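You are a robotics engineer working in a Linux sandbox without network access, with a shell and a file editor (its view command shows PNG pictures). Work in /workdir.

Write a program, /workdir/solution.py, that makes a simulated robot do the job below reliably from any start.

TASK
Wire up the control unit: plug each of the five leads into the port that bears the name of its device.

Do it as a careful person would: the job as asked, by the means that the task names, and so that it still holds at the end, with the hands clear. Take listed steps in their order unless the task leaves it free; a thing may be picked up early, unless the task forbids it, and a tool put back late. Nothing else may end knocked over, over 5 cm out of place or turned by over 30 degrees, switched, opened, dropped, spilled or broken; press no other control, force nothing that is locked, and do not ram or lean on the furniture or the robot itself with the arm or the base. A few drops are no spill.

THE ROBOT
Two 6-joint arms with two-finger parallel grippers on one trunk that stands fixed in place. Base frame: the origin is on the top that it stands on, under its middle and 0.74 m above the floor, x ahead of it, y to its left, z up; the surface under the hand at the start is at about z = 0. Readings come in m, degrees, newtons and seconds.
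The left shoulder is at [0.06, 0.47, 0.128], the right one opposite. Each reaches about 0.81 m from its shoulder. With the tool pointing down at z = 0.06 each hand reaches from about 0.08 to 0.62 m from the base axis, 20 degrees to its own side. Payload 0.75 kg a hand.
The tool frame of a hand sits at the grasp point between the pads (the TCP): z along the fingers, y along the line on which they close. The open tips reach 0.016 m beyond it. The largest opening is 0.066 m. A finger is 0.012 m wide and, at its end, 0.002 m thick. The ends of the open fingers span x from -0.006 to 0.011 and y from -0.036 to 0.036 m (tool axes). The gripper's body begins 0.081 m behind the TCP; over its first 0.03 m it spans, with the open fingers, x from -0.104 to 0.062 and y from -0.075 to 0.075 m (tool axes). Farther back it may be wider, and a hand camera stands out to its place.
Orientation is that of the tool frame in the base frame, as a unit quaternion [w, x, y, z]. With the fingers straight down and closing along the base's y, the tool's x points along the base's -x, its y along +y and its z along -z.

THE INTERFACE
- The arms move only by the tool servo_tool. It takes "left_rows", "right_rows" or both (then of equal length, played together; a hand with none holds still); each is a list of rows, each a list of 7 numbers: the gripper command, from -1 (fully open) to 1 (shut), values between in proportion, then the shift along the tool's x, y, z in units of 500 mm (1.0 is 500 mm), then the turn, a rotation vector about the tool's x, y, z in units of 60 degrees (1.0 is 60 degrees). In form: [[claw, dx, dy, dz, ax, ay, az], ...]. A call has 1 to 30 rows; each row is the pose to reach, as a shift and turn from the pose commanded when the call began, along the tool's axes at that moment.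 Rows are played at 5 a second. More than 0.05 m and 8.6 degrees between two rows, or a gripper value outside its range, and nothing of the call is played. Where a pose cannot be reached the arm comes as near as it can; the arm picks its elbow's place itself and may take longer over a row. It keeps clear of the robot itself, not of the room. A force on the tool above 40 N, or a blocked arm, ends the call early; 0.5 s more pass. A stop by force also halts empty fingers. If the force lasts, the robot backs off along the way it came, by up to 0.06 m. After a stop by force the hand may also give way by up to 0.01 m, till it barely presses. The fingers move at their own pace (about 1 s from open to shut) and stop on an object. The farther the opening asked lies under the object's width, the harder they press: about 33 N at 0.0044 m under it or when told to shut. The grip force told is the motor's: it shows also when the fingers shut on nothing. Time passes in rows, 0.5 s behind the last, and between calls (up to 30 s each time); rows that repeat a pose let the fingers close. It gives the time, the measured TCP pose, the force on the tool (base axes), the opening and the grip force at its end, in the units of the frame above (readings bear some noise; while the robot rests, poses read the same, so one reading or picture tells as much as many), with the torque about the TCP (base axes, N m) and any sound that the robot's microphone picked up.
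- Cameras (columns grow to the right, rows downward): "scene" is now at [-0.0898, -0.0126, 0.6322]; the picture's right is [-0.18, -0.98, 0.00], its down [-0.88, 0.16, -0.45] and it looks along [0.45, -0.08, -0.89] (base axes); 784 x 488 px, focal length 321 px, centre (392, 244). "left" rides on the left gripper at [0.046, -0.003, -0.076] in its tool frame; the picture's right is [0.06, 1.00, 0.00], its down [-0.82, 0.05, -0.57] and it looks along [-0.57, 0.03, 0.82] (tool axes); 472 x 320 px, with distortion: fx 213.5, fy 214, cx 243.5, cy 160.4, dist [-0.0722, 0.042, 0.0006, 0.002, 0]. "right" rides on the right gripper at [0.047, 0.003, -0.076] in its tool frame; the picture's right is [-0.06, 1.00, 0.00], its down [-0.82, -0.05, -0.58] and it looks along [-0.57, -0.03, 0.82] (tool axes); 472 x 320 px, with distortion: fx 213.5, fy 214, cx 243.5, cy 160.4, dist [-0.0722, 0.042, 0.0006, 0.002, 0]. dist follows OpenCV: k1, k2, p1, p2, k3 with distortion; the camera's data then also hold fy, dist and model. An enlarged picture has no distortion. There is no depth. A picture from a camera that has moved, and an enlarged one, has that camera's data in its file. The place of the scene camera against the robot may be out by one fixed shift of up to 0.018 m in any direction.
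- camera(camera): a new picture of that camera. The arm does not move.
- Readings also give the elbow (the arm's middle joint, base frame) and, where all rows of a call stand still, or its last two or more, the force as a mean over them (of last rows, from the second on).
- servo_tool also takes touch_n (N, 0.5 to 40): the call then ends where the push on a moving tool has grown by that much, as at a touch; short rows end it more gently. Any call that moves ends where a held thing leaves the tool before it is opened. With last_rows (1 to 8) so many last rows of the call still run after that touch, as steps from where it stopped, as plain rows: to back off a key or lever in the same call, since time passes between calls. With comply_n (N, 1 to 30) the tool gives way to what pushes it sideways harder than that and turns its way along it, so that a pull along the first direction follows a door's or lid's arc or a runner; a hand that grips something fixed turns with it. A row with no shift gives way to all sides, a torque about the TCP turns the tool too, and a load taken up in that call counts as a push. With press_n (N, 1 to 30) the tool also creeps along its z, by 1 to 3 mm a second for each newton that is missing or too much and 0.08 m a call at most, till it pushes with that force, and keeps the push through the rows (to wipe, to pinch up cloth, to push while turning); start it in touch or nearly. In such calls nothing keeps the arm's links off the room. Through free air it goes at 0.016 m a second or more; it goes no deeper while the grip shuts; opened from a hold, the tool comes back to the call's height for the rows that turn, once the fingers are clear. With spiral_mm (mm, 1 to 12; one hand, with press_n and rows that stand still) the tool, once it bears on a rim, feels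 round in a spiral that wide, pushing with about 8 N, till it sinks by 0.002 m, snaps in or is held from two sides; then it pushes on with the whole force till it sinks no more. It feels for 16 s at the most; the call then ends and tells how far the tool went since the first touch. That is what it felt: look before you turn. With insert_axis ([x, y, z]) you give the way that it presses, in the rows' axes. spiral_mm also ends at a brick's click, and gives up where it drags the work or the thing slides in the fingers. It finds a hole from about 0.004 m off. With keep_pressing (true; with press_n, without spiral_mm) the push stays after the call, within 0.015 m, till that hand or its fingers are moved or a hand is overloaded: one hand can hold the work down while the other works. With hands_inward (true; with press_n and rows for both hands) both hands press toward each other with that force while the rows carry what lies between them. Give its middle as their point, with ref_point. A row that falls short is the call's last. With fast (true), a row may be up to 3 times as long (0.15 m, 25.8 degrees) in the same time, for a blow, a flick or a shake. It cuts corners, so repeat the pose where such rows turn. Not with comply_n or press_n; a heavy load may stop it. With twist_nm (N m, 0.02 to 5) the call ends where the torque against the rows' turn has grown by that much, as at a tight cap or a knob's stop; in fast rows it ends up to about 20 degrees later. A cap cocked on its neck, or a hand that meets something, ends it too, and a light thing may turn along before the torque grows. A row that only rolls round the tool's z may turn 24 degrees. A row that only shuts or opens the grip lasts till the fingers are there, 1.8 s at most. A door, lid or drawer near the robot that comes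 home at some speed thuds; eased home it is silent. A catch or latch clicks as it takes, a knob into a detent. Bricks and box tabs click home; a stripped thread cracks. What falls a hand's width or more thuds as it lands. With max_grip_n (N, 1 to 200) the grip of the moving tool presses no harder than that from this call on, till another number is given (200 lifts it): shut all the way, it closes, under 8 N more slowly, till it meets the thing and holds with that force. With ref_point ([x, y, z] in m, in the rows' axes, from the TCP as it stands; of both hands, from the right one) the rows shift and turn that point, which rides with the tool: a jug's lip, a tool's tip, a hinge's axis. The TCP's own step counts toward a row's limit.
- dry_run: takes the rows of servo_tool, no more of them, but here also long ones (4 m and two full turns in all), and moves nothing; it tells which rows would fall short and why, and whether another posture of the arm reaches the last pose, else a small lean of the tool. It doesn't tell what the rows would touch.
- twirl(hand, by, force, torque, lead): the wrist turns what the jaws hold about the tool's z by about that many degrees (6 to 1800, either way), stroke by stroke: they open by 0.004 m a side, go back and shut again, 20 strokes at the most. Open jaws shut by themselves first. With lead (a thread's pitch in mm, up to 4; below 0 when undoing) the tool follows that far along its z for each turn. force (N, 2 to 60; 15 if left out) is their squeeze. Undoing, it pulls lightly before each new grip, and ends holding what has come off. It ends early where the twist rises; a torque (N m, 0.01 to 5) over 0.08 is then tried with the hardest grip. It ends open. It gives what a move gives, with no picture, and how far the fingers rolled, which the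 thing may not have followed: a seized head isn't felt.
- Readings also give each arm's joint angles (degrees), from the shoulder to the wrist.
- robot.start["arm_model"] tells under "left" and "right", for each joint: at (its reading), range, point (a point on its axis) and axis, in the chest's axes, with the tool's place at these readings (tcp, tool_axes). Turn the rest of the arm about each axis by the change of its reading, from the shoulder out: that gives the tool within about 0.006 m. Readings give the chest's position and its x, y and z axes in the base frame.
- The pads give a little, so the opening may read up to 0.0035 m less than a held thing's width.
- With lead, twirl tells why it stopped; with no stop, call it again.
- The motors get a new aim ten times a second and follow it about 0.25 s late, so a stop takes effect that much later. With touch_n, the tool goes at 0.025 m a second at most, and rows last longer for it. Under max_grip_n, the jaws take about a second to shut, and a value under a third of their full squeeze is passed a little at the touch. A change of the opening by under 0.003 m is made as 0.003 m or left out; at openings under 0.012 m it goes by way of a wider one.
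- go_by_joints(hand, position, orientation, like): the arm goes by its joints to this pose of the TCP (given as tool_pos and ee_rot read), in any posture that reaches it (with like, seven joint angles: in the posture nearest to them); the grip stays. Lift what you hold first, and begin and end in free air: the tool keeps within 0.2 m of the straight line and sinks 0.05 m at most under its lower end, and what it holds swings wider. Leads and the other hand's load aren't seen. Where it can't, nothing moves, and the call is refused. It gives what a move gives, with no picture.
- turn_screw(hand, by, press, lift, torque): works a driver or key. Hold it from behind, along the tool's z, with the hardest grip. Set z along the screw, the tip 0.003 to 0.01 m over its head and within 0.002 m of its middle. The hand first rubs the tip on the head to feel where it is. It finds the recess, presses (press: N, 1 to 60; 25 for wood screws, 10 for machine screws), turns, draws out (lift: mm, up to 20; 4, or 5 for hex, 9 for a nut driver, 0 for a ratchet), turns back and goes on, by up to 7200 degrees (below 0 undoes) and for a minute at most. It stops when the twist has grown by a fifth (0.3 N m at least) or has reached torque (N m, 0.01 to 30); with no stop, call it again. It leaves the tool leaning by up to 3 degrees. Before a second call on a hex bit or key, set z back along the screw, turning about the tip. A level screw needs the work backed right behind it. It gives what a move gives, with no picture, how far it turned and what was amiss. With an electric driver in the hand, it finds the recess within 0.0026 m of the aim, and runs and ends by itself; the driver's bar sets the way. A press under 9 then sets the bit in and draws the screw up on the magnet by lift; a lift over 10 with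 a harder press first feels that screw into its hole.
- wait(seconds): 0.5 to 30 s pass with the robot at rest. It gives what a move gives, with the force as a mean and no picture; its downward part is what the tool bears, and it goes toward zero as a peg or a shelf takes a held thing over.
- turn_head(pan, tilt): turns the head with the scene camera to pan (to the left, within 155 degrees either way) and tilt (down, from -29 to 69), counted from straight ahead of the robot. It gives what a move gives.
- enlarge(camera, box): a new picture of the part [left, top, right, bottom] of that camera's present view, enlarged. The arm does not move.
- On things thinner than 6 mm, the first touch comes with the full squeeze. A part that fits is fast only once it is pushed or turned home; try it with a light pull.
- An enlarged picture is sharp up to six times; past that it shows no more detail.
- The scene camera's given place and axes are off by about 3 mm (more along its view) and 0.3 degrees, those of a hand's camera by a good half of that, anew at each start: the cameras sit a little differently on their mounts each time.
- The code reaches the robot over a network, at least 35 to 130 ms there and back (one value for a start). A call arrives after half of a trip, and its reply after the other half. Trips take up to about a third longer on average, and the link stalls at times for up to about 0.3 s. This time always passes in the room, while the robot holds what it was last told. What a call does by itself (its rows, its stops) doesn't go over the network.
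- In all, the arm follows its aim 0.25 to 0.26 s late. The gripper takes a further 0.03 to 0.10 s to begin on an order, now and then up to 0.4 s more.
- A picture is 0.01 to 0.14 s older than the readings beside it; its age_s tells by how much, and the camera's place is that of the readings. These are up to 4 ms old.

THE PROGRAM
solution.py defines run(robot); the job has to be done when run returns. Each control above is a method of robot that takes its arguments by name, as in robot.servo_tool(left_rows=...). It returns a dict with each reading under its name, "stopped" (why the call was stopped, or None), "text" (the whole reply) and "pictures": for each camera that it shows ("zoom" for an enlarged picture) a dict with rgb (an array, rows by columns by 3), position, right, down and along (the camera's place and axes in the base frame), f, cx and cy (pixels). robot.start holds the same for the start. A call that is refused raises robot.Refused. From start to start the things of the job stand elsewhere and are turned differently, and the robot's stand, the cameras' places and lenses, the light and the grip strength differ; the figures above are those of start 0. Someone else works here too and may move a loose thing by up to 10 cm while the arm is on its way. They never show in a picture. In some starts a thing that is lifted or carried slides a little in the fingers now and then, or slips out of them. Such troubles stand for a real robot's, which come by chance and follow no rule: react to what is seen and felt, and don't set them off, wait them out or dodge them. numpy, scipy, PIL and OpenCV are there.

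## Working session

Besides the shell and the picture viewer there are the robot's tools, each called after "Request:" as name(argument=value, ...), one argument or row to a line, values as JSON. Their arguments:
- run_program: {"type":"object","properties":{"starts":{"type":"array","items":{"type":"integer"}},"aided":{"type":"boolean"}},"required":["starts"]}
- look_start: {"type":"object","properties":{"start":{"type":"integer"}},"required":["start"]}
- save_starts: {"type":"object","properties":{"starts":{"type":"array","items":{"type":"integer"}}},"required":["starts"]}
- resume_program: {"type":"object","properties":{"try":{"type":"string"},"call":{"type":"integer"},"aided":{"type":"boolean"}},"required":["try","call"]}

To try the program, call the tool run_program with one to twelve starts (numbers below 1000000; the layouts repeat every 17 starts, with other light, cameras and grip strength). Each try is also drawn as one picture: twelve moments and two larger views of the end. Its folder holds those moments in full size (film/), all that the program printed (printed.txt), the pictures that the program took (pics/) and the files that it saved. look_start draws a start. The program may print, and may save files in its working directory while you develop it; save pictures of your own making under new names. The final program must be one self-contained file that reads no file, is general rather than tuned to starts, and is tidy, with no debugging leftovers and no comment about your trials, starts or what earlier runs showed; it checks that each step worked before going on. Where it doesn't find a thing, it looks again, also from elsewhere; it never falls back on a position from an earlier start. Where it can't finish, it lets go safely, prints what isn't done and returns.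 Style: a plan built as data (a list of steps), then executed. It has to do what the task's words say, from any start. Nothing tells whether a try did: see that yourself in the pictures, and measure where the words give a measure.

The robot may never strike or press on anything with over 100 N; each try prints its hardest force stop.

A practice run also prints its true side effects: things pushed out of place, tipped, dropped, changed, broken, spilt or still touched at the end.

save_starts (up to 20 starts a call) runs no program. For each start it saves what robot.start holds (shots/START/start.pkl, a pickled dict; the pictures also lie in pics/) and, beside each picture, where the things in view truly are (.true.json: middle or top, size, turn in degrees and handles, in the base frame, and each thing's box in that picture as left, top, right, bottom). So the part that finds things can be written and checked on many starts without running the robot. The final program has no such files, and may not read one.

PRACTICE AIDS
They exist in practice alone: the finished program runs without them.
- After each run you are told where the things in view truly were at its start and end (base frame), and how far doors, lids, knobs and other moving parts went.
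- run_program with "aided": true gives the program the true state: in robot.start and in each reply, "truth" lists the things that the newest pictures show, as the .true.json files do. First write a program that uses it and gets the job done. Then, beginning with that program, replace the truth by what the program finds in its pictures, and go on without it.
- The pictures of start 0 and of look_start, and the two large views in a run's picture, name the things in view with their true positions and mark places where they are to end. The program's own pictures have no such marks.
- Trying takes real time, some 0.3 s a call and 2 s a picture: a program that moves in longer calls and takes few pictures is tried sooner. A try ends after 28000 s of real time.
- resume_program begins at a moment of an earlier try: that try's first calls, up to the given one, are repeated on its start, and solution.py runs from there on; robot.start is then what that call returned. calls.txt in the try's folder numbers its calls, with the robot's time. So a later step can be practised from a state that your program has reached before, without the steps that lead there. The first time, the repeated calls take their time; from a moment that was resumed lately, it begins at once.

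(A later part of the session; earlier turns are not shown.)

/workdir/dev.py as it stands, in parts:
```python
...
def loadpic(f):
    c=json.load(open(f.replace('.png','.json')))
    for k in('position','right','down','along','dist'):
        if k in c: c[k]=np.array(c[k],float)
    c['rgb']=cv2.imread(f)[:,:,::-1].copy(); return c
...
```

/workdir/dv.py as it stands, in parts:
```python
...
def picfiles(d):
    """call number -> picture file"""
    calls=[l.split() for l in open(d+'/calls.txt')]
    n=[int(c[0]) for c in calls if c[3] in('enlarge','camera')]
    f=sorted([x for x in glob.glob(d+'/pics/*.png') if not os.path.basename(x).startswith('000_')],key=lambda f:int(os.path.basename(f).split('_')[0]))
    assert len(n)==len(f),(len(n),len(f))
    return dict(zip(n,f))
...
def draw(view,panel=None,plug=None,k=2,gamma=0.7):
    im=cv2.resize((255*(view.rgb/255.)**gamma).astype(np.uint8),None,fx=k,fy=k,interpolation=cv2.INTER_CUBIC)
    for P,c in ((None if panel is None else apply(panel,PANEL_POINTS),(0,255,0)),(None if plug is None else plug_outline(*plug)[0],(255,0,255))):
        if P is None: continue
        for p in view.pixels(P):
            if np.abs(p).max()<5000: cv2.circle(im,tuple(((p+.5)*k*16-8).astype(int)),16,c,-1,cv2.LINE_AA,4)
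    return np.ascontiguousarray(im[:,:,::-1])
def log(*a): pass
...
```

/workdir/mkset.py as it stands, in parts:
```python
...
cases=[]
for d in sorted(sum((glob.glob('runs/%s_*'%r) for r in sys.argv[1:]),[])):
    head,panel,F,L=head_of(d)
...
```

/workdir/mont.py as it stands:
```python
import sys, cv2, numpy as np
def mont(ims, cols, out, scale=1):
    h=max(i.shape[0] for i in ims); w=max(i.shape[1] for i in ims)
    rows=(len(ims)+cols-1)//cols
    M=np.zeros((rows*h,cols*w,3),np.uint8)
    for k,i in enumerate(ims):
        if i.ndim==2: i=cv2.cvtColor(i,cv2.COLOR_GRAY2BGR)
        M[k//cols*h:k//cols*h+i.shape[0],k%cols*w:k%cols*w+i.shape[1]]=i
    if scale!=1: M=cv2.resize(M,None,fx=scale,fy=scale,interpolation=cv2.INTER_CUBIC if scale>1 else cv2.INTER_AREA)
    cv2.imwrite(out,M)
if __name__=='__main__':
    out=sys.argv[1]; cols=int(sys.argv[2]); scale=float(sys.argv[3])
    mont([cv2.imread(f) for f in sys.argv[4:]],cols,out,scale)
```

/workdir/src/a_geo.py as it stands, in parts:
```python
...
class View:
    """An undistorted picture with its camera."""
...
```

```bash
cd /workdir && cat src/c_plug.py src/d_names.py; ls runs | tail -30
```

```text
# ---------------------------------------------------------------- the plugs
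# A plug is placed by its tip and its axis, which points from the lead to the tip.

BODY_RADIUS, TIP_TO_MIDDLE, TIP_TO_BOOT = 9.3 * MM, 28 * MM, 51 * MM
# Its outline, as (mm from the tip, radius in mm): stretches of the side with their numbers of points,
# and rims with the radius that shows from the front and from behind.
PLUG_SIDES = [((2.6, 4.5), (9.5, 4.5), 10), ((14.0, 9.37), (39.0, 9.37), 12),
              ((41.2, 8.9), (45.0, 7.3), 3), ((48.0, 4.56), (54.6, 3.63), 6)]
PLUG_RIMS = [(0.0, 3.35, 3.35), (12.15, 8.7, 8.7), (46.18, 6.8, 4.8), (56.03, 3.43, 2.3)]
PLUG_PARTS = np.repeat(np.arange(12), [n for *_, n in PLUG_SIDES for _ in "lr"] + [7] * len(PLUG_RIMS))


def plug_axes(tip, axis):
    """The directions from a plug's axis toward the camera and to the side, in the camera's frame."""
    facing = unit(axis * dot(tip, axis) - tip)
    return facing, np.cross(axis, facing)


def plug_outline(tip, axis):
    """Points and tangents on the outline of one or many plugs, in the camera's frame."""
    tip, axis = tip[..., None, :], axis[..., None, :]
    facing, side = plug_axes(tip, axis)
    points, tangents = [], []
    for near, far, count in PLUG_SIDES:
        back, radius = np.linspace(near, far, count).T[..., None] * MM
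        flare = (far[1] - near[1]) / (far[0] - near[0])
        lean = np.clip((radius + flare * (dot(tip, axis) - back)) / -dot(tip, facing), -1, 1)
        for sign in (-1, 1):
            radial = facing * lean + sign * side * np.sqrt(1 - lean ** 2)
            points.append(tip - back * axis + radius * radial)
            tangents.append(unit(flare * radial - axis))
    angle = np.linspace(-0.75, 0.75, 7)[:, None]
    radial = np.cos(angle) * facing + np.sin(angle) * side
    for back, from_front, from_behind in np.array(PLUG_RIMS) * MM:
        points.append(tip - back * axis + np.where(dot(tip, axis) > back, from_behind, from_front) * radial)
        tangents.append(np.cross(axis, radial))
    return np.concatenate(points, -2), np.concatenate(tangents, -2)


def plug_face(tip, axis, backs, across, radius):
    """A grid of points on the side of a plug that faces the camera; lengths in mm."""
    tip, axis = tip[..., None, :], axis[..., None, :]
    facing, side = plug_axes(tip, axis)
    back, aside = (MM * grid.reshape(-1, 1) for grid in np.meshgrid(backs, across))
    return tip - back * axis + aside * side + np.sqrt(np.maximum((radius * MM) ** 2 - aside ** 2, 0)) * facing


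def moved_plug(tip, axis, steps):
    """A plug moved by steps: along its axis, sideways, toward the camera, swing and tilt."""
    facing, side = plug_axes(tip, axis)
    along, aside, nearer, swing, tilt = np.moveaxis(steps, -1, 0)[..., None]
    new_axis = unit(axis + swing * side + tilt * facing)
    return tip + (along - TIP_TO_MIDDLE) * axis + aside * side + nearer * facing + TIP_TO_MIDDLE * new_axis, new_axis


def fit_plug(views, tip, axis, sigma, state=None, reaches=(2, 1.2, 0.7, 0.4, 0.4)):
    """Refine a plug's place in the camera's frame; also gives the share of its outline that was found."""
    def any_contrast(view, pixels, normals, reach, shown):
        offsets, slope = edge_slopes(view.rgb, pixels, normals, reach)
        level = np.mean([sample(view.rgb, pixels + k * reach * normals) for k in (-1, 0, 1)], 0)[:, None]
        strength = norm(hue_stressed(slope / (level + 12)), axis=-1)
        strength /= strength + 0.3
        for part in np.unique(PLUG_PARTS[shown]):
            rows = PLUG_PARTS[shown] == part
            strength[rows] = (strength[rows] + strength[rows].mean(0)) / 2
        return offsets, strength

    state, seen, found = fit_edges(views, lambda s: plug_outline(*moved_plug(tip, axis, s)), any_contrast,
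                                   sigma, reaches, state)
    return (*moved_plug(tip, axis, state), found.sum() / max(seen.sum(), len(seen) / 2))


def plug_scorer(view, blur):
    """A function that tells how much a picture, blurred by so many pixels, looks like plugs in given places."""
    blur = max(0.7, blur)
    colour = hue_stressed(cv2.GaussianBlur(view.colour, (0, 0), blur))
    light = cv2.GaussianBlur(view.colour.max(2), (0, 0), blur)
    down, right = (2.5 * blur * slope for slope in np.gradient(colour, axis=(0, 1)))
    tensor = np.stack([(right * right).sum(2), 2 * (right * down).sum(2), (down * down).sum(2)], -1)

    def score(tips, axes):
        pixels, normals = edge_normals(view, *plug_outline(tips, axes))
        slopes = sample(tensor, pixels)
        across = dot(slopes, np.stack([normals[..., 0] ** 2, normals.prod(-1), normals[..., 1] ** 2], -1))[..., 0]
        along = slopes[..., 0] + slopes[..., 2] - across
        edge = np.maximum(np.sqrt(abs(across)) - np.sqrt(abs(along)), 0) * view.inside(pixels)
        body = view.pixels(plug_face(tips, axes, np.linspace(15, 39, 7), [-5, 0, 5], 9.3))
        boot = view.pixels(plug_face(tips, axes, [48.5, 51.5, 54.5], [-1.5, 1.5], 4.2))
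        darker = np.median(sample(light, body), -1, keepdims=True) - sample(light, boot)
        stripes = sample(colour, body).reshape(-1, 3, 7, 3)
        patchy = np.sort(norm(stripes - np.median(stripes, 2, keepdims=True), axis=-1))[..., 4].mean(-1)
        return (edge / (edge + 0.15)).mean(-1) + 0.2 * np.clip(darker, -0.3, 0.8).mean(-1) - 0.5 * np.minimum(patchy, 0.2)

    return score


def search_plug(view, tip, axis, sigma):
    """Like fit_plug, for a place that is known only roughly."""
    scorer = plug_scorer(view, 0.6 * view.scale(tip))

    def score(steps):
        return scorer(*moved_plug(tip, axis, steps)) - 0.003 * np.sum((steps / sigma) ** 2, 1)

    steps, _ = climb(score, best_guesses(score, sigma, 2000, 12), sigma, (0.4, 0.25, 0.15, 0.1, 0.05), 30)
    fits = [fit_plug([view], tip, axis, sigma, step, (1.2, 0.7, 0.4, 0.4)) for step in steps[:6]]
    return max(fits, key=lambda fit: fit[2] + scorer(*fit[:2]))


def fit_held_plug(views, tip, axis):
    """Like fit_plug, for close views of both ends; the tilt is tried from several sides."""
    sigma = np.array([3 * MM, 3 * MM, 3 * MM, 0.1, 0.1])
    fits = [fit_plug(views, tip, axis, sigma, [0, 0, 0, 0, tilt * DEG], (1, 0.6, 0.4, 0.25, 0.25)) for tilt in (0, -3, 3)]
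    return max(fits, key=lambda fit: fit[2])


STANDING_DEPTHS = np.arange(0, 14, 0.2) * MM


def standing_plugs(panel, port):
    """The tips and the axis of a plug at each depth in a port."""
    return apply(panel, port_centre(port) - np.outer(STANDING_DEPTHS, UP)), -panel[:3, 2]


def port_occupancy(view, panel, port):
    """Above zero where a plug's outline shows at a port, below where the marks that it would hide do."""
    dark = [[10, 0, 0], [9, 3, 0], [9, -3, 0], [25, 0, 0], [26.5, 2, 0], [26.5, -2, 0]]
    light = [[16.5, 0, 0], [16, 4, 0], [16, -4, 0], [31, 0, 0], [21, 5, 0], [21, -5, 0]]
    marks = sample(view.grey, view.pixels(apply(panel, port_centre(port) + MM * np.array([light, dark]))))
    return plug_scorer(view, 1.0)(*standing_plugs(panel, port)).max() - np.median(marks[0] - marks[1])


def standing_depth(view, panel, port):
    """How deep a plug stands in a port, told by the two ends of its dark boot; None if they do not show."""
    light = cv2.GaussianBlur(np.log(view.rgb.max(2) + 12), (0, 0), 0.7)

    def level(back, radius):
        points = plug_face(*standing_plugs(panel, port), [back - 0.5, back + 0.5], [-1.2, 0, 1.2], radius)
        return sample(light, view.pixels(points)).mean(-1)

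    contrast = level(45, 6) - level(47.5, 4.6) + level(57.5, 2.3) - level(54.5, 3.6)
    log('  boot', port, STANDING_DEPTHS[contrast.argmax()] * 1000, contrast.max())  #dbg
    record('boot', panel=panel, port=port)  #dbg
    return STANDING_DEPTHS[contrast.argmax()] if contrast.max() > 0.45 else None


def plug_tint(view, tip, axis):
    """The colour of a lying plug's body against that of the surface around it, dark things there left out."""
    def colours(backs, across):
        return sample(view.colour, view.pixels(plug_face(tip, axis, backs, across, 9.3)))

    aside = np.arange(14, 40, 3)
    around = colours(np.arange(-10, 70, 5), np.r_[aside, -aside])
    around = around[around.mean(1) > np.percentile(around.mean(1), 75) - 0.4]
    return np.median(colours(np.arange(17, 38, 2), np.arange(-6, 7, 2)), 0) - np.median(around, 0)


Sighting = namedtuple("Sighting", "pose tint quality")


def peaks(strength, least, count):
    rows, columns = np.nonzero((strength == ndimage.maximum_filter(strength, 11)) & (strength > least))
    return np.column_stack([rows, columns])[np.argsort(-strength[rows, columns])[:count]]


def spot_plugs(view, plane, half_size, doubt=0.5 * MM):
    """What may be plugs lying on part of a plane whose height is in some doubt, in the base frame.

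    The search sets out from the plane's own pose, from dark spots like a boot and from patches like a body."""
    plane = inv(view.pose) @ plane @ shift(BODY_RADIUS * UP)
    xs, ys = (np.arange(-half, half, MM) for half in half_size)
    rgb, shown = view.flattened(view.rgb, plane, xs, ys)
    grey = cv2.GaussianBlur(np.log(rgb.max(2) + 12), (0, 0), 2)
    boots = cv2.morphologyEx(grey, cv2.MORPH_CLOSE, np.ones((23, 23))) - grey
    near, wide = (np.log(cv2.medianBlur(rgb.astype(np.uint8), size) + 12.0) for size in (13, 51))
    bodies = cv2.GaussianBlur(norm(hue_stressed(near - wide), axis=-1), (0, 0), 5)
    rough, fine = (plug_scorer(view, blur * view.scale(plane[:3, 3])) for blur in (1.0, 0.6))

    def placed(states):
        axes = np.column_stack([np.cos(states[:, 2]), np.sin(states[:, 2]), 0 * states[:, 2]])
        return apply(plane, states * [1, 1, 0] + TIP_TO_MIDDLE * axes), axes @ plane[:3, :3].T

    seeds = list(best_guesses(lambda states: rough(*placed(states)), np.array([12 * MM, 12 * MM, 5 * DEG]), 1500, 12))
    headings = np.arange(0, 360, 5) * DEG
    offsets = np.vstack([np.zeros(3), 2.2 * MM * spokes(6), 4.4 * MM * spokes(12)])
    for strength, least, lead in ((boots, 0.35, TIP_TO_BOOT - TIP_TO_MIDDLE), (bodies, 0.06, 0)):
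        for row, column in peaks(strength * shown, least, 20):
            states = np.column_stack([xs[column] + lead * np.cos(headings), ys[row] + lead * np.sin(headings), headings])
            states = (states[:, None] + offsets).reshape(-1, 3)
            seeds += list(states[np.argsort(-rough(*placed(states)))[:8]])
    sigma = np.array([6 * MM, 6 * MM, 12 * DEG])
    states, _ = climb(lambda states: rough(*placed(states)), np.array(seeds), sigma, (0.3, 0.2), 16)
    states, levels = climb(lambda states: fine(*placed(states)), states[:160], sigma, (0.3, 0.2, 0.1), 24)
    sightings, taken = [], []
    for tip, axis, level in zip(*placed(states), levels):
        if level < 0.35 or any(norm(tip - other) < 3 * MM for other in taken):
            continue
        taken.append(tip)
        tip, axis, share = fit_plug([view], tip, axis, np.array([3 * MM, 3 * MM, doubt, 0.1, 0.02]))
        pose = level_frame(apply(view.pose, tip - TIP_TO_MIDDLE * axis), heading_of(view.pose[:3, :3] @ axis))
        sightings.append(Sighting(pose, plug_tint(view, tip, axis), (fine(tip, axis)[0] + share) / 2))
    return sightings


def distinct(sightings):
    """The best sighting in each place, best first."""
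    kept = []
    for sighting in sorted(sightings, key=lambda sighting: -sighting.quality):
        if all(distance(sighting.pose, other.pose) > 17 * MM for other in kept):
            kept.append(sighting)
    return kept


# ---------------------------------------------------------------- the names
# A device's label is read by comparing it with the names that the unit bears.

INK_STEP, LABEL_HEIGHT = 0.5 * MM, 30 * MM


def ink(view, plane, xs, ys):
    """How much darker than their light ground the thin strokes on a plane are."""
    grey, shown = view.flattened(view.grey, plane, xs, ys)
    ground = cv2.morphologyEx(grey, cv2.MORPH_CLOSE, np.ones((11, 11)))
    lightest = cv2.dilate(ground, np.ones((41, 41)))
    return cv2.GaussianBlur((1 - np.exp(grey - ground)) * np.exp(ground - lightest) * shown, (0, 0), 1.0)


def port_names(view, panel, margin=0.0):
    """Pictures of the ports' names, given the unit's pose in the camera's frame."""
    xs = np.arange(33 * MM - margin, 51 * MM + margin, INK_STEP)
    ys = np.arange(-26 * MM - margin, 26 * MM + margin, INK_STEP)
    return [ink(view, panel @ shift(port_centre(port)), xs, ys) for port in range(PORTS)]


def likeness(strokes, name):
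    """How like the name each place is; bare places score nothing."""
    faint = np.random.default_rng(0).normal(0, 0.04, strokes.shape).astype(np.float32)
    return cv2.matchTemplate(strokes + faint, name, cv2.TM_CCOEFF_NORMED)


def recognise_panel(views, guess, pivot, sigma, names):
    """Like search_panel; as the ports all look alike, their names tell which is which."""
    panel, shares = search_panel(views, guess, pivot, sigma)
    strokes = port_names(views[-1], panel, 2 * MM)

    def agreement(skip):
        return sum(max(likeness(strokes[port], names[port + skip]).max() - 0.5, 0) ** 2
                   for port in range(PORTS) if 0 <= port + skip < PORTS)

    log('  names', [agreement(k) for k in (-1, 0, 1)], norm(apply(panel @ inv(guess), pivot) - pivot) * 1000)  #dbg
    as_guessed = norm(apply(panel @ inv(guess), pivot) - pivot) < PITCH / 3
    support, skip = max((agreement(skip) + 0.06 * (as_guessed and skip == 0), skip) for skip in (-1, 0, 1))
    if support < 0.06 or shares.sum() < 0.8:
        raise Trouble("the ports cannot be made out")
    return fit_panel(views, panel @ shift(-skip * PITCH * LEFT), pivot, sigma)


Label = namedtuple("Label", "score port place")


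def spot_labels(view, panel, side, names):
    """Places on one side of the unit that look like a port's name; places are in the unit's frame."""
    xs, ys = np.arange(-0.02, 0.12, INK_STEP), side * np.arange(0.16, 0.5, INK_STEP)[::side]
    strokes = ink(view, panel @ shift((LABEL_HEIGHT - UNIT_TOP) * UP), xs, ys)
    labels = []
    for port, name in enumerate(names):
        for size in np.arange(0.7, 1.25, 0.04):
            sized = cv2.resize(name, None, fx=size, fy=size, interpolation=cv2.INTER_LINEAR)
            scores = likeness(strokes, sized)
            along = scores.max(1)
            for row in np.flatnonzero((along == ndimage.maximum_filter1d(along, 41)) & (along > 0.3)):
                place = xs[scores[row].argmax() + sized.shape[1] // 2], ys[row + sized.shape[0] // 2], 0
                labels.append(Label(along[row], port, np.array(place)))
    return labels


def settle_labels(labels):
    """The best label for each port, no two of them in one place; the clearest come first."""
    chosen = []
    for label in sorted(labels, key=lambda label: -label.score):
        if all(label.port != other.port and norm(label.place - other.place) > 45 * MM for other in chosen):
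            chosen.append(label)
    return chosen


def lead_mismatch(view, panel, label_place, tints):
    """How far each tint is from that of the lead that leaves a device at the end opposite its label."""
    xs, ys = np.arange(-0.175, -0.125, MM), np.arange(-0.045, 0.045, MM)
    colour, _ = view.flattened(view.colour, panel @ shift(label_place + (3 * MM - UNIT_TOP) * UP), xs, ys)
    strip = colour - ndimage.median_filter(colour, (31, 1, 1))
    mismatch = norm(hue_stressed(strip - np.reshape(tints, (-1, 1, 1, 3))), axis=-1)
    along_best_line = np.zeros(mismatch.shape[:2])
    for across in np.moveaxis(mismatch, 2, 0):
        along_best_line = ndimage.minimum_filter1d(along_best_line, 3) + across / len(xs)
    return along_best_line[:, abs(ys) < 20 * MM].min(1)


019_start61
019_start62
019_start65
019_start67
020_start0
020_start1
020_start2
020_start5
020_start55
020_start8
021_start0
021_start1
021_start10
021_start5
021_start7
021_start9
022_start11
022_start12
022_start13
022_start14
022_start15
022_start16
022_start3
022_start5
023_start11
023_start14
023_start16
023_start4
023_start5
023_start6
```

```bash
cd /workdir && cat runs/023_start4/printed.txt; grep -n "" runs/023_start4/log.txt | awk -F: '$1>0' | grep -n -E "TROUBLE|FAULT|-- 2 " | head -80; cat show.py
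```

```text
practice drop 1 3
Trouble with the lead for port 2 from the right: the fingers do not hold its plug, or not that alone.
practice drop 2 2
Trouble with the lead for port 3 from the right: the fingers do not hold its plug, or not that alone.
Trouble with the lead for port 3 from the right: its plug does not go home.
Trouble with the lead for port 3 from the right: its plug does not come out.
Trouble with the lead for port 3 from the right: its plug does not go home.
Trouble with the lead for port 3 from the right: its plug does not come out.
Trouble with the lead for port 3 from the right: its plug does not go home.
Trouble with the lead for port 3 from the right: its plug does not come out.
Not done: the lead for port 3 from the right is not plugged in.
33:33:FAULTPLAN 1 3
35:35:FAULT drop 3
38:38:TROUBLE the fingers do not hold its plug, or not that alone
144:144:FAULTPLAN 3 99
201:201:FAULTPLAN 0 99
243:243:-- 2 find 261 319.20
245:245:-- 2 lay_out 262 319.20
247:247:-- 2 pick 262 319.20
263:263:FAULTPLAN 2 2
264:264:FAULT drop 2
267:267:TROUBLE the fingers do not hold its plug, or not that alone
268:268:-- 2 let_go 284 347.70
269:269:-- 2 inspect 289 357.40
275:275:-- 2 find 290 357.40
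277:277:-- 2 lay_out 291 357.40
279:279:-- 2 pick 291 357.40
295:295:-- 2 carry 310 384.00
296:296:-- 2 line_up 312 392.50
302:302:-- 2 enter 318 393.90
316:316:-- 2 seat 340 410.50
341:341:TROUBLE its plug does not go home
342:342:-- 2 let_go 357 438.20
343:343:-- 2 inspect 362 447.00
349:349:-- 2 return_to_port 363 447.00
353:353:-- 2 regrip 369 456.20
360:360:-- 2 pull_out 375 459.70
365:365:TROUBLE its plug does not come out
366:366:-- 2 let_go 383 463.10
367:367:-- 2 inspect 388 472.90
395:395:FAULTPLAN 4 99
433:433:-- 2 return_to_port 448 541.00
437:437:-- 2 regrip 454 550.10
444:444:-- 2 seat 460 553.60
469:469:TROUBLE its plug does not go home
470:470:-- 2 let_go 477 581.70
471:471:-- 2 inspect 482 590.50
477:477:-- 2 return_to_port 483 590.50
481:481:-- 2 regrip 489 599.90
488:488:-- 2 pull_out 495 603.20
492:492:TROUBLE its plug does not come out
493:493:-- 2 let_go 501 607.00
494:494:-- 2 inspect 506 615.90
500:500:-- 2 return_to_port 507 615.90
503:503:-- 2 regrip 513 625.00
511:511:-- 2 seat 519 629.10
536:536:TROUBLE its plug does not go home
537:537:-- 2 let_go 536 657.50
538:538:-- 2 inspect 541 666.40
544:544:-- 2 return_to_port 542 666.40
548:548:-- 2 regrip 548 675.80
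555:555:-- 2 pull_out 554 679.40
559:559:TROUBLE its plug does not come out
560:560:-- 2 let_go 560 682.70
561:561:-- 2 inspect 565 691.80
from dv import *
ims=[]
for a in sys.argv[2:]:
    run,cs=a.split(':'); d=glob.glob('runs/%s_start%s'%tuple(run.split('_')))[0]; F=picfiles(d)
    for c in cs.split(','):
        c=min(F,key=lambda k:abs(k-int(c)+0.1)); v=View(loadpic(F[c])); im=draw(v,k=660/v.size[0])
        cv2.putText(im,'%s:%d'%(run,c),(5,20),0,0.6,(0,255,255),2); ims.append(im)
mont(ims,int(sys.argv[1]),'view/a.png')
```

```bash
cd /workdir && sed -n 295,372p runs/023_start4/log.txt; sed -n 477,495p runs/023_start4/log.txt; python3 show.py 3 023_4:336,339,342,354,376,382,388,496,565
```

```text
-- 2 carry 310 384.00
-- 2 line_up 312 392.50
snapshot 314
  held [0.3 -40.4 101.9] [3.1 8.1] 0.81
 slid [-0.8 2.7 -3.3]
  names (0.02 0.19 0.00) 1.42
 offset [8.7 4.7 -10.7] [9.1 3.3 -10.6] [5.1 0.8 -3.0] 3.60
-- 2 enter 318 393.90
  tip [-49.6 -5.8 10.0] dir [-0.84 1.32] cam [0.3 -40.4 101.9] 0.92 rings 1.44 F [-1.40 1.30 0.70]
  tip [-47.5 -2.7 4.3] dir [-0.51 0.52] cam [0.3 -40.4 101.9] 1.00 rings 1.26 F [4.0 -6.4 -1.2]
  names (0.02 0.13 0) 14.28
  tip [-34.9 8.5 8.9] dir [-0.33 -0.57] cam [0.3 -40.4 101.9] 0.99 rings 3.40 F [-3.8 5.3 0.3]
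  tip [-0.8 1.1 5.2] dir [-0.14 0.05] cam [0.3 -40.4 101.9] 0.98 rings 2.67 F [-4.1 5.8 0.4]
  tip [0.1 0.6 5.9] dir [0.02 0.28] cam [0.3 -40.4 101.9] 0.96 rings 2.63 F [-4.3 6.1 0.5]
  tip [0.9 1.0 4.1] dir [0.15 0.24] cam [0.3 -40.4 101.9] 0.99 rings 2.63 F [-1.3 -0.6 4.8]
  tip [0.3 -1.5 3.8] dir [0.28 -0.31] cam [0.3 -40.4 101.9] 0.91 rings 2.53 F [-0.5 -0.1 4.6]
  tip [-0.97 0.64 -1.10] dir [-0.23 0.44] cam [0.5 -40.0 101.8] 0.94 rings 2.70 F [-0.10 0.30 1.50]
  tip [-0.94 0.39 -1.07] dir [-0.21 0.34] cam [0.5 -40.0 101.8] 0.93 rings 2.70 F [1.5 -3.0 -1.7]
  tip [0.24 -1.50 -1.01] dir [-0.16 -0.54] cam [0.2 -40.2 101.8] 0.92 rings 2.70 F [0.10 -1.50 1.40]
  press 5 (0 0 3)
  tip [0.0 -0.1 -3.6] dir [-0.01 0.25] cam [0.2 -40.0 101.8] 0.80 rings 2.81 F [-1.4 3.5 4.4]
-- 2 seat 340 410.50
 variant 0 left
  press 9 (0 0 5)
  boot 2 6.80 1.88
  in 6.80 dir [0.08 -0.10] cam [0.2 -40.1 101.7] rings 2.72 F [0.2 1.1 8.4]
  press 12 (0 0 5)
  boot 2 7.60 2.15
  in 7.60 dir [0.03 0.91] cam [0.2 -40.0 101.7] rings 2.70 F [-2.3 2.9 13.9]
  press 15 (0 0 5)
  boot 2 8.00 2.01
  in 8.00 dir [0.01 0.51] cam [0.2 -40.2 101.8] rings 2.61 F [-1.9 3.2 17.6]
  press 18 (0 0 5)
  boot 2 8.40 2.19
  in 8.40 dir [0.25 0.49] cam [0.3 -40.2 102.1] rings 2.61 F [-1.5 3.6 19.2]
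  press 20 (0 2 7)
  boot 2 8.80 2.47
  in 8.80 dir [0.22 0.82] cam [0.4 -40.1 102.2] rings 2.58 F [-4.2 6.1 22.8]
  press 23 (0 2 7)
  boot 2 9.00 2.42
  in 9.00 dir [0.03 0.50] cam [0.3 -39.8 102.3] rings 2.44 F [-2.8 4.3 23.2]
  press 26 (0 2 7)
  boot 2 9.20 2.11
  in 9.20 dir [-0.08 0.80] cam [-0.1 -35.5 102.6] rings 2.32 F [0.5 1.9 24.2]
  boot 2 8.80 1.97
  in 8.80 dir [-0.05 0.77] cam [0.2 -35.3 102.8] rings 2.18 F [1.7 -1.1 0.2]
TROUBLE its plug does not go home
-- 2 let_go 357 438.20
-- 2 inspect 362 447.00
  taken 1 0.47
  taken 3 0.63
  taken 0 0.73
  taken 2 0.40
  taken 4 -0.69
-- 2 return_to_port 363 447.00
  names (0.01 0.08 0) 2.15
 offset [9.1 3.3 -10.6] [10.7 4.7 -10.9] [4.9 1.2 -2.9] 3.53
  names (0 0.02 0) 5.19
-- 2 regrip 369 456.20
  boot 2 8.60 2.36
  in 8.60 dir [-0.78 0.35] cam [2.5 -37.9 97.4] rings 2.11 F [-4.2 5.7 0.9]
  boot 2 8.60 2.22
  in 8.60 dir [-0.45 0.35] cam [1.9 -36.8 97.2] rings 2.05 F [3.7 -7.4 -1.4]
  boot 2 8.60 1.54
  in 8.60 dir [0.34 -0.05] cam [2.3 -42.5 93.5] rings 2.40 F [0.40 -1.10 -0.30]
-- 2 pull_out 375 459.70
  held [0.6 -42.1 99.8] [2.4 13.0] 0.56
  tip [4.2 0.1 -7.2] dir [9.3 0.6] cam [0.6 -42.1 99.8] 0.69 rings 2.40 F [6.6 -8.7 -9.6]
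  held [-0.9 -51.0 112.0] [-0.4 27.8] 0.55
  tip [4.3 0.5 -4.6] dir [14.7 -1.7] cam [-0.9 -51.0 112.0] 0.44 rings 2.32 F [4.3 -3.6 -20.9]
TROUBLE its plug does not come out
-- 2 let_go 383 463.10
-- 2 inspect 388 472.90
  taken 1 0.39
  taken 3 0.63
  taken 0 0.77
  taken 2 0.48
  taken 4 -0.67
-- 2 return_to_port 483 590.50
  names (0.00 0.03 0) 0.17
 offset [10.8 4.9 -10.6] [10.8 4.8 -10.7] [4.8 1.3 -2.8] 3.37
  names (0 0.01 0) 4.87
-- 2 regrip 489 599.90
  boot 2 9.40 2.21
  in 9.40 dir [-0.78 0.26] cam [2.2 -37.9 97.2] rings 2.47 F [-3.3 5.8 0.3]
  boot 2 9.40 2.38
  in 9.40 dir [-0.48 0.09] cam [3.0 -37.5 97.5] rings 2.44 F [0.7 -0.8 -2.1]
  boot 2 9.20 1.91
  in 9.20 dir [0.23 0.13] cam [1.5 -39.5 94.6] rings 2.40 F [0.2 -1.6 0.3]
-- 2 pull_out 495 603.20
  held [0.3 -38.5 102.1] [1.8 15.2] 0.62
  tip [6.1 0.6 -7.2] dir [11.3 0.2] cam [0.3 -38.5 102.1] 0.57 rings 2.46 F [8.6 -8.8 -11.4]
  tip [-0.3 2.0 -5.9] dir [-1.2 1.6] cam [0.7 -38.6 102.1] 0.59 rings 2.58 F [9.3 -6.9 -19.2]
TROUBLE its plug does not come out
-- 2 let_go 501 607.00
-- 2 inspect 506 615.90
  taken 1 0.48
```

View /workdir/view/a.png

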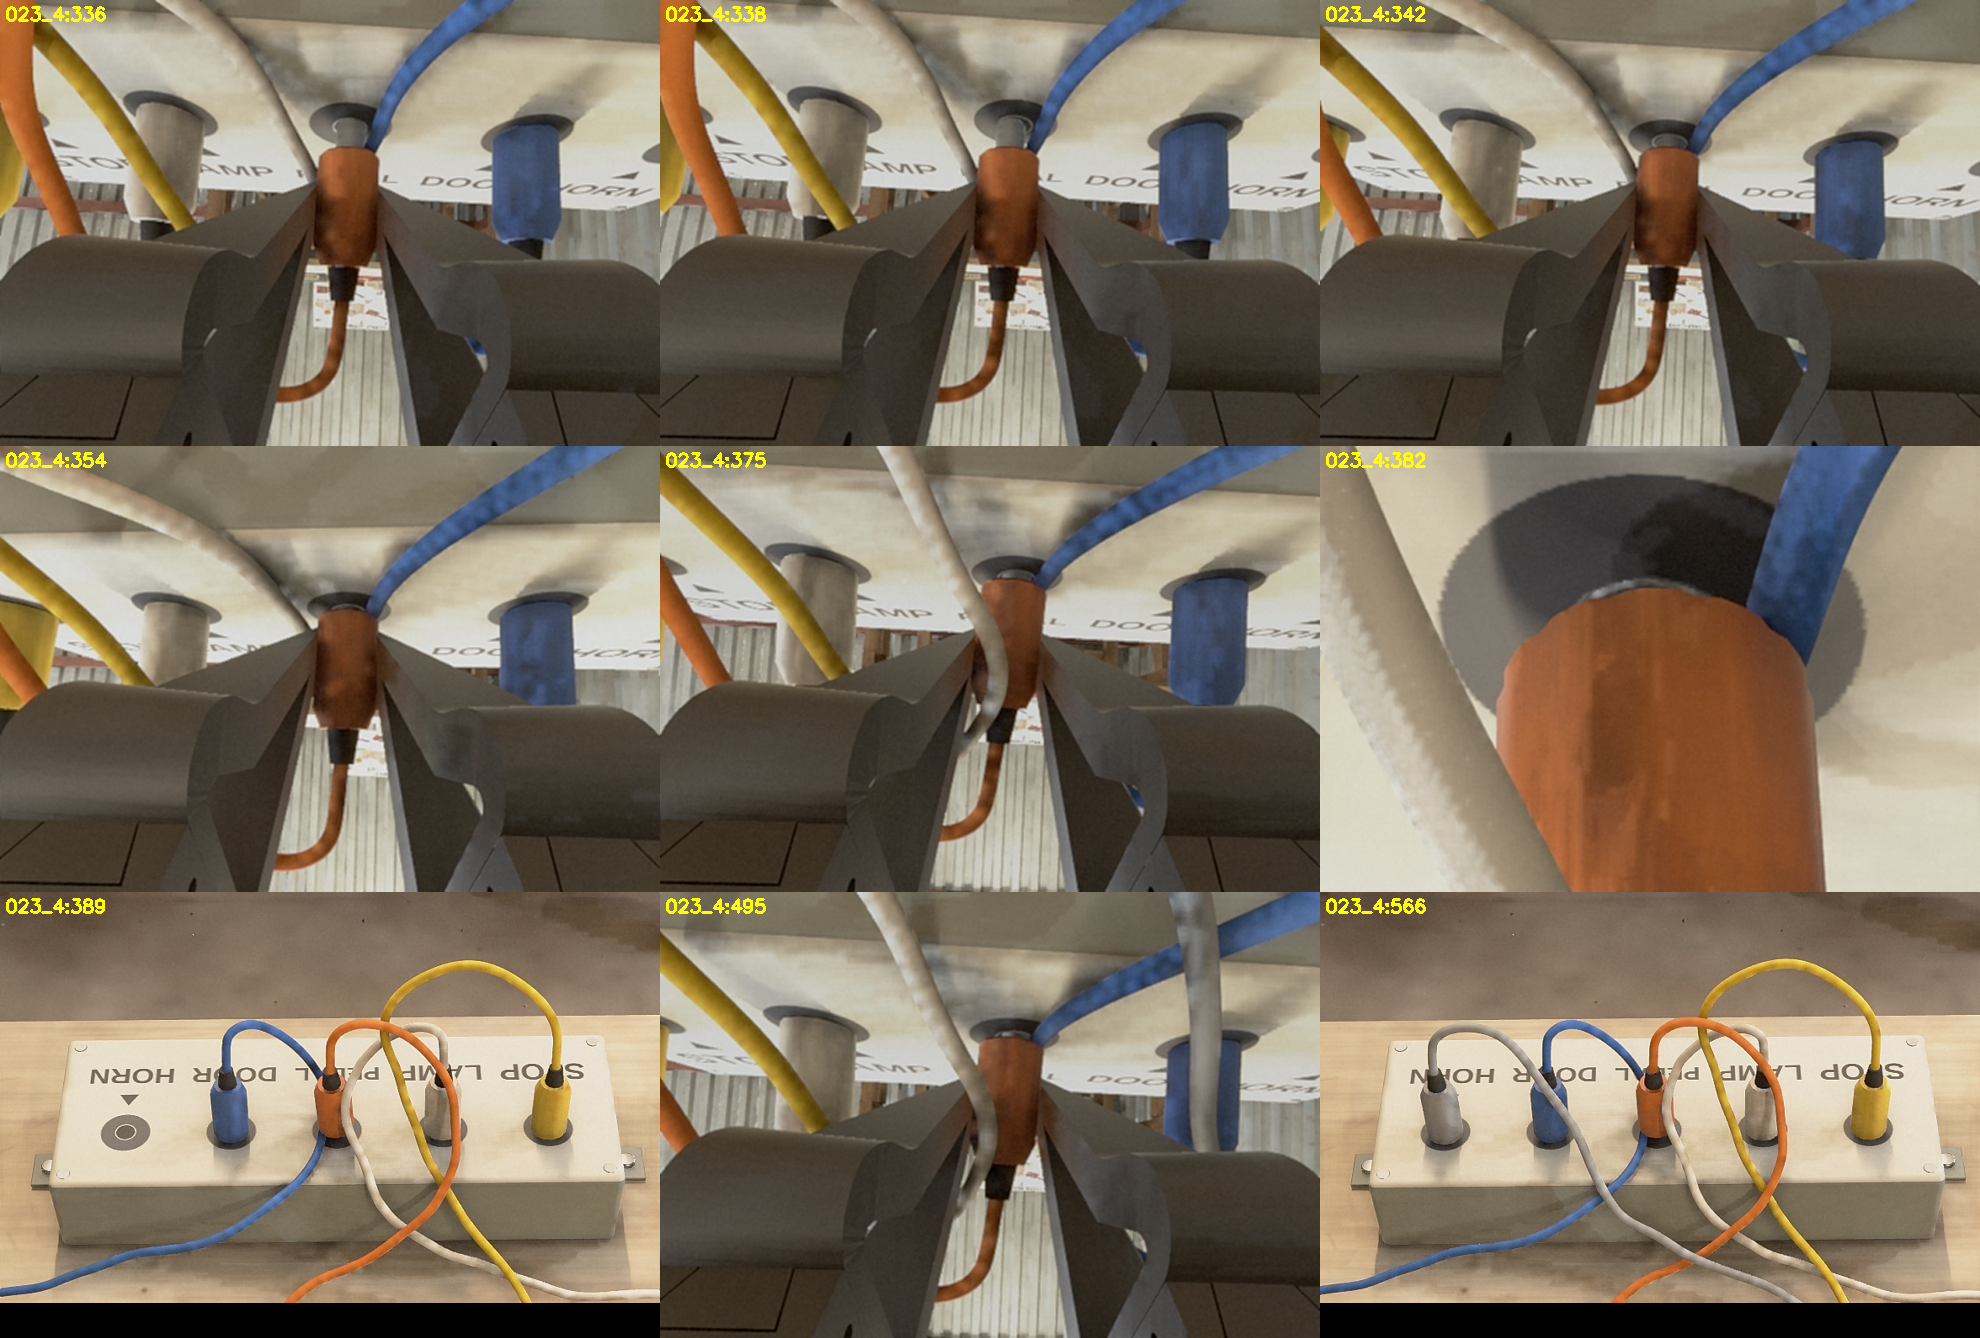

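```bash
cd /workdir && for d in runs/01[5-9]_* runs/02*; do n=$(grep -c "go home" $d/printed.txt); m=$(grep -c "come out" $d/printed.txt); k=$(grep -c "Not done" $d/printed.txt); [ $n -gt 0 ] && echo $d home $n out $m notdone $k $(grep "go home" $d/printed.txt | grep -o "port [0-9]" | tr '\n' ' '); done; ls -d runs/01[5-9]_* runs/02* | wc -l; echo; for d in runs/018_* runs/019_*; do echo $d; cat $d/printed.txt; done
```

```text
runs/020_start1 home 1 out 0 notdone 1 port 3
runs/021_start5 home 1 out 0 notdone 1 port 2
runs/023_start4 home 3 out 3 notdone 1 port 3 port 3 port 3
71

runs/018_start20
runs/018_start23
runs/018_start3
runs/018_start37
runs/018_start40
runs/018_start6
runs/019_start51
runs/019_start52
runs/019_start53
runs/019_start55
Trouble with the lead for port 2 from the right: its plug is not where it was seen.
runs/019_start56
runs/019_start58
runs/019_start59
runs/019_start60
runs/019_start61
runs/019_start62
runs/019_start65
runs/019_start67
```

```bash
cd /workdir && python3 show.py 3 023_4:290,314,318,320,322,324,326,328,363
```

```text
(no output)
```

View /workdir/view/a.png

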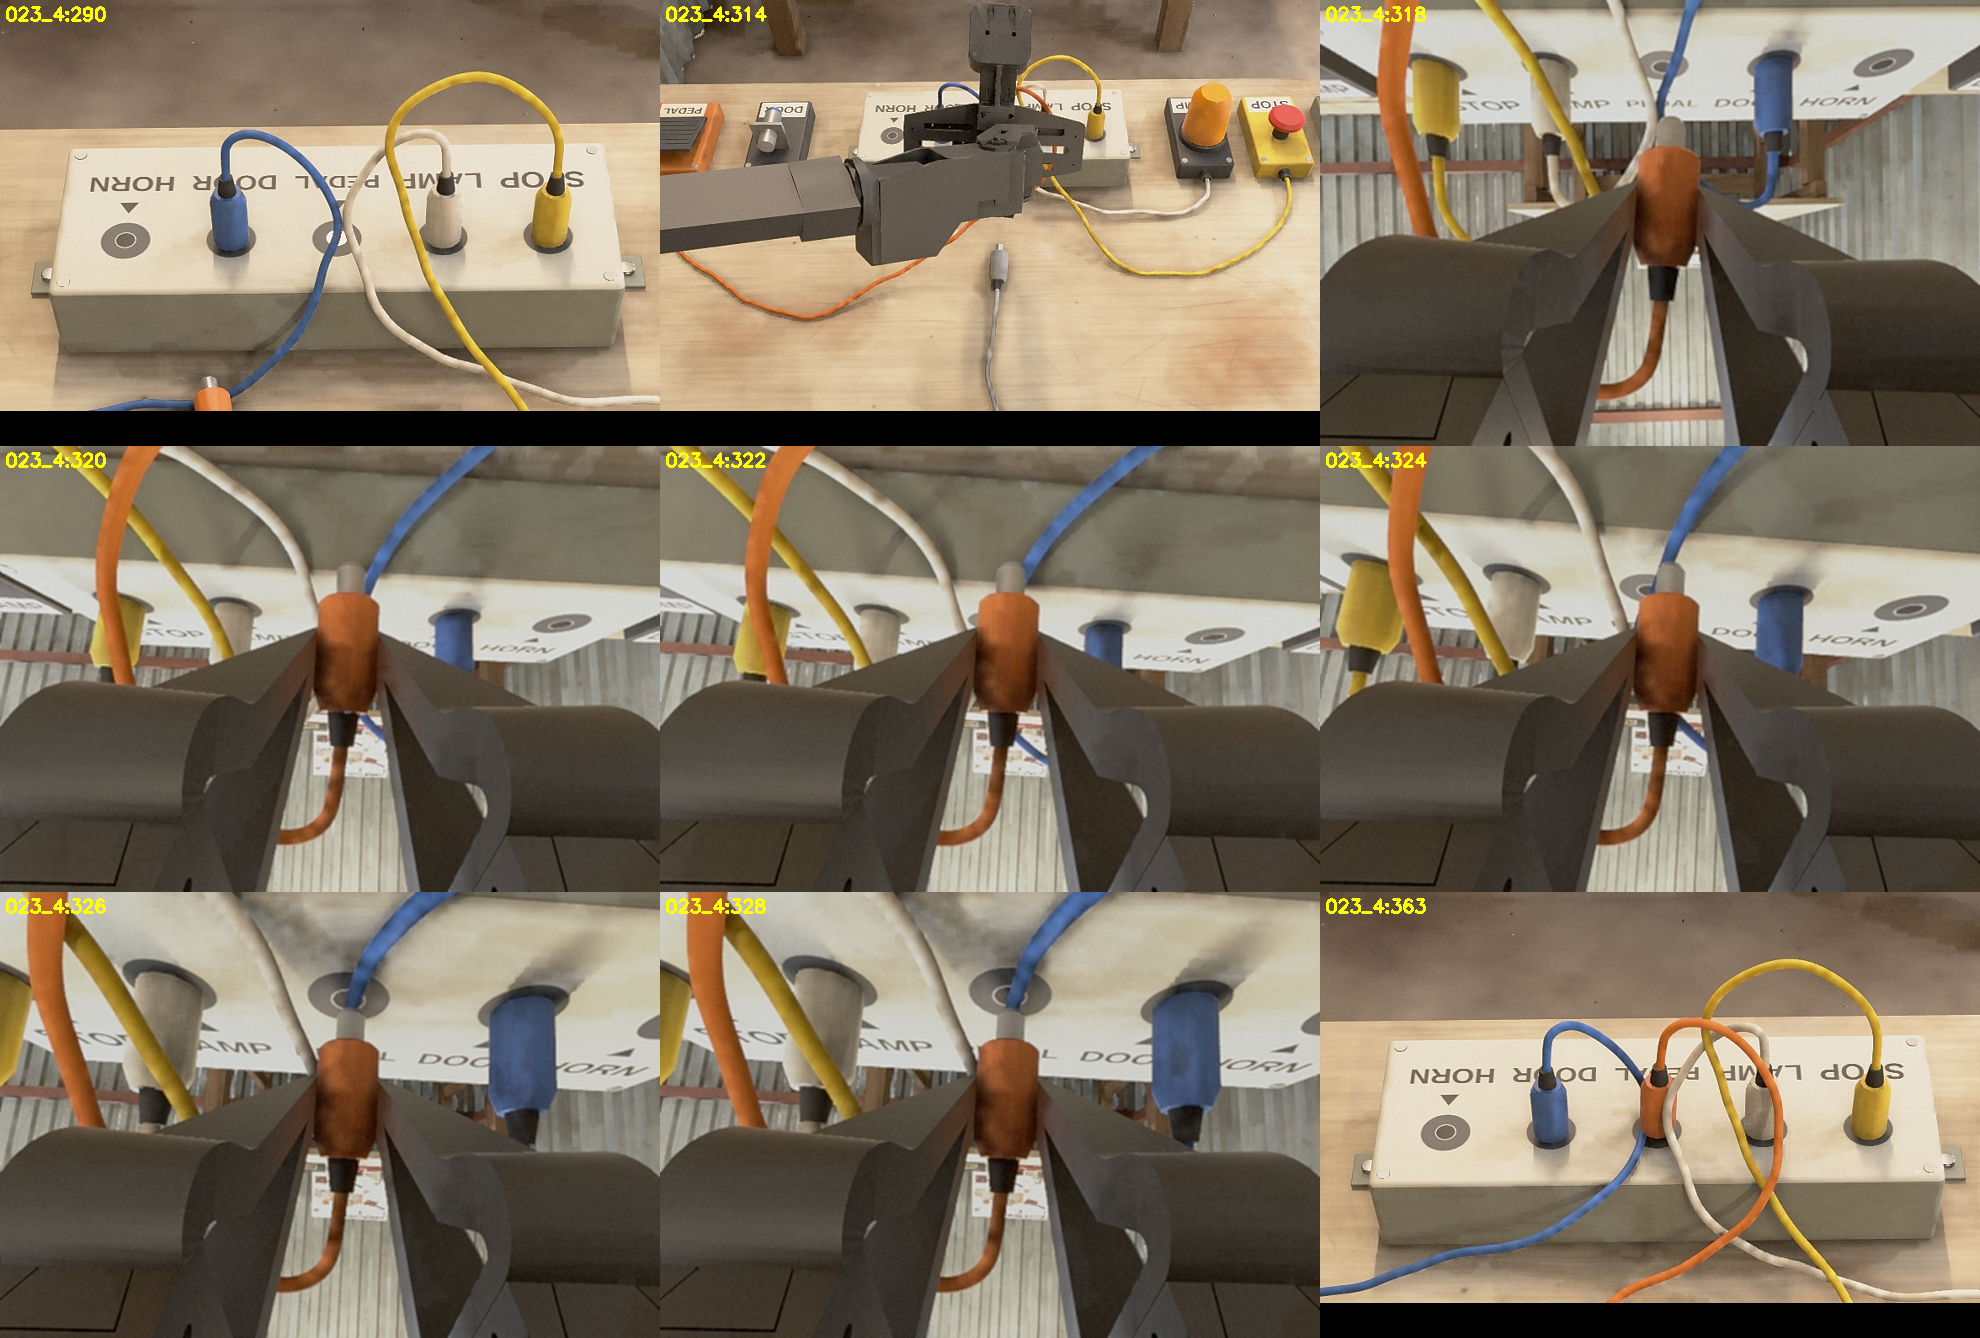

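```bash
cd /workdir && cat dv.py | head -60; cat > t50.py <<'E'
from dv import *
import re
port=sys.argv[1]; ims=[]
for d in sorted(sum([glob.glob('runs/%s_*'%r) for r in sys.argv[2:]],[])):
    L=[l.split() for l in open(d+'/log.txt') if l.startswith('-- %s inspect'%port)]
    if not L: continue
    c=int(L[-1][3])+1; F=picfiles(d); v=View(loadpic(F[c])); im=draw(v,k=490/v.size[0])
    cv2.putText(im,d[5:],(5,20),0,0.6,(0,255,255),2); ims.append(im)
mont(ims,4,'view/a.png')
E
python3 t50.py 0 018 019
```

```text
from dev import loadpic,glob,pickle,json
from mont import mont
import time,sys,os
exec(''.join(open(f).read() for f in sorted(glob.glob('/workdir/src/[a-e]_*.py'))))
np.set_printoptions(precision=2,suppress=True,linewidth=220)
def picfiles(d):
    """call number -> picture file"""
    calls=[l.split() for l in open(d+'/calls.txt')]
    n=[int(c[0]) for c in calls if c[3] in('enlarge','camera')]
    f=sorted([x for x in glob.glob(d+'/pics/*.png') if not os.path.basename(x).startswith('000_')],key=lambda f:int(os.path.basename(f).split('_')[0]))
    assert len(n)==len(f),(len(n),len(f))
    return dict(zip(n,f))
def recs(d):
    R=pickle.load(open(d+'/rec.pkl','rb')); F=picfiles(d)
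    for r in R: r['files']=[F[r['call']-r['n']+1+i] for i in range(r['n'])]
    return R
def views(r): return [View(loadpic(f)) for f in r['files']]
def draw(view,panel=None,plug=None,k=2,gamma=0.7):
    im=cv2.resize((255*(view.rgb/255.)**gamma).astype(np.uint8),None,fx=k,fy=k,interpolation=cv2.INTER_CUBIC)
    for P,c in ((None if panel is None else apply(panel,PANEL_POINTS),(0,255,0)),(None if plug is None else plug_outline(*plug)[0],(255,0,255))):
        if P is None: continue
        for p in view.pixels(P):
            if np.abs(p).max()<5000: cv2.circle(im,tuple(((p+.5)*k*16-8).astype(int)),16,c,-1,cv2.LINE_AA,4)
    return np.ascontiguousarray(im[:,:,::-1])
def log(*a): pass
def record(*a,**k): pass
def loadrec(d):
    out=[]
    with open(d+'/rec.pkl','rb') as f:
        while True:
            try: out.append(pickle.load(f))
            except EOFError: return out
def head_of(d):
    F=picfiles(d); L=open(d+'/log.txt').read().split('\n')
    c0=[int(l.split()[2]) for l in L if l.startswith('--') and 'find_unit' in l][0]
    v=View(loadpic(F[c0+2])); head=v.pose; rough=spot_unit(v); v=View(loadpic(F[c0+3]))
    g=inv(head)@rough; panel,sh=fit_panel([v],g,g[:3,3],np.repeat([10*MM,DEG],3))
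    head=shift((UNIT_TOP-(head@panel)[2,3])*UP)@head
    return head,panel,F,L
def hview(F,c,head):
    v=View(loadpic(F[c])); v.pose=head; return vTraceback (most recent call last):
  File "/workdir/t50.py", line 7, in <module>
    c=int(L[-1][3])+1; F=picfiles(d); v=View(loadpic(F[c])); im=draw(v,k=490/v.size[0])
                         ~~~~~~~~^^^
  File "/workdir/dv.py", line 11, in picfiles
    assert len(n)==len(f),(len(n),len(f))
           ^^^^^^^^^^^^^^
AssertionError: (153, 0)
```

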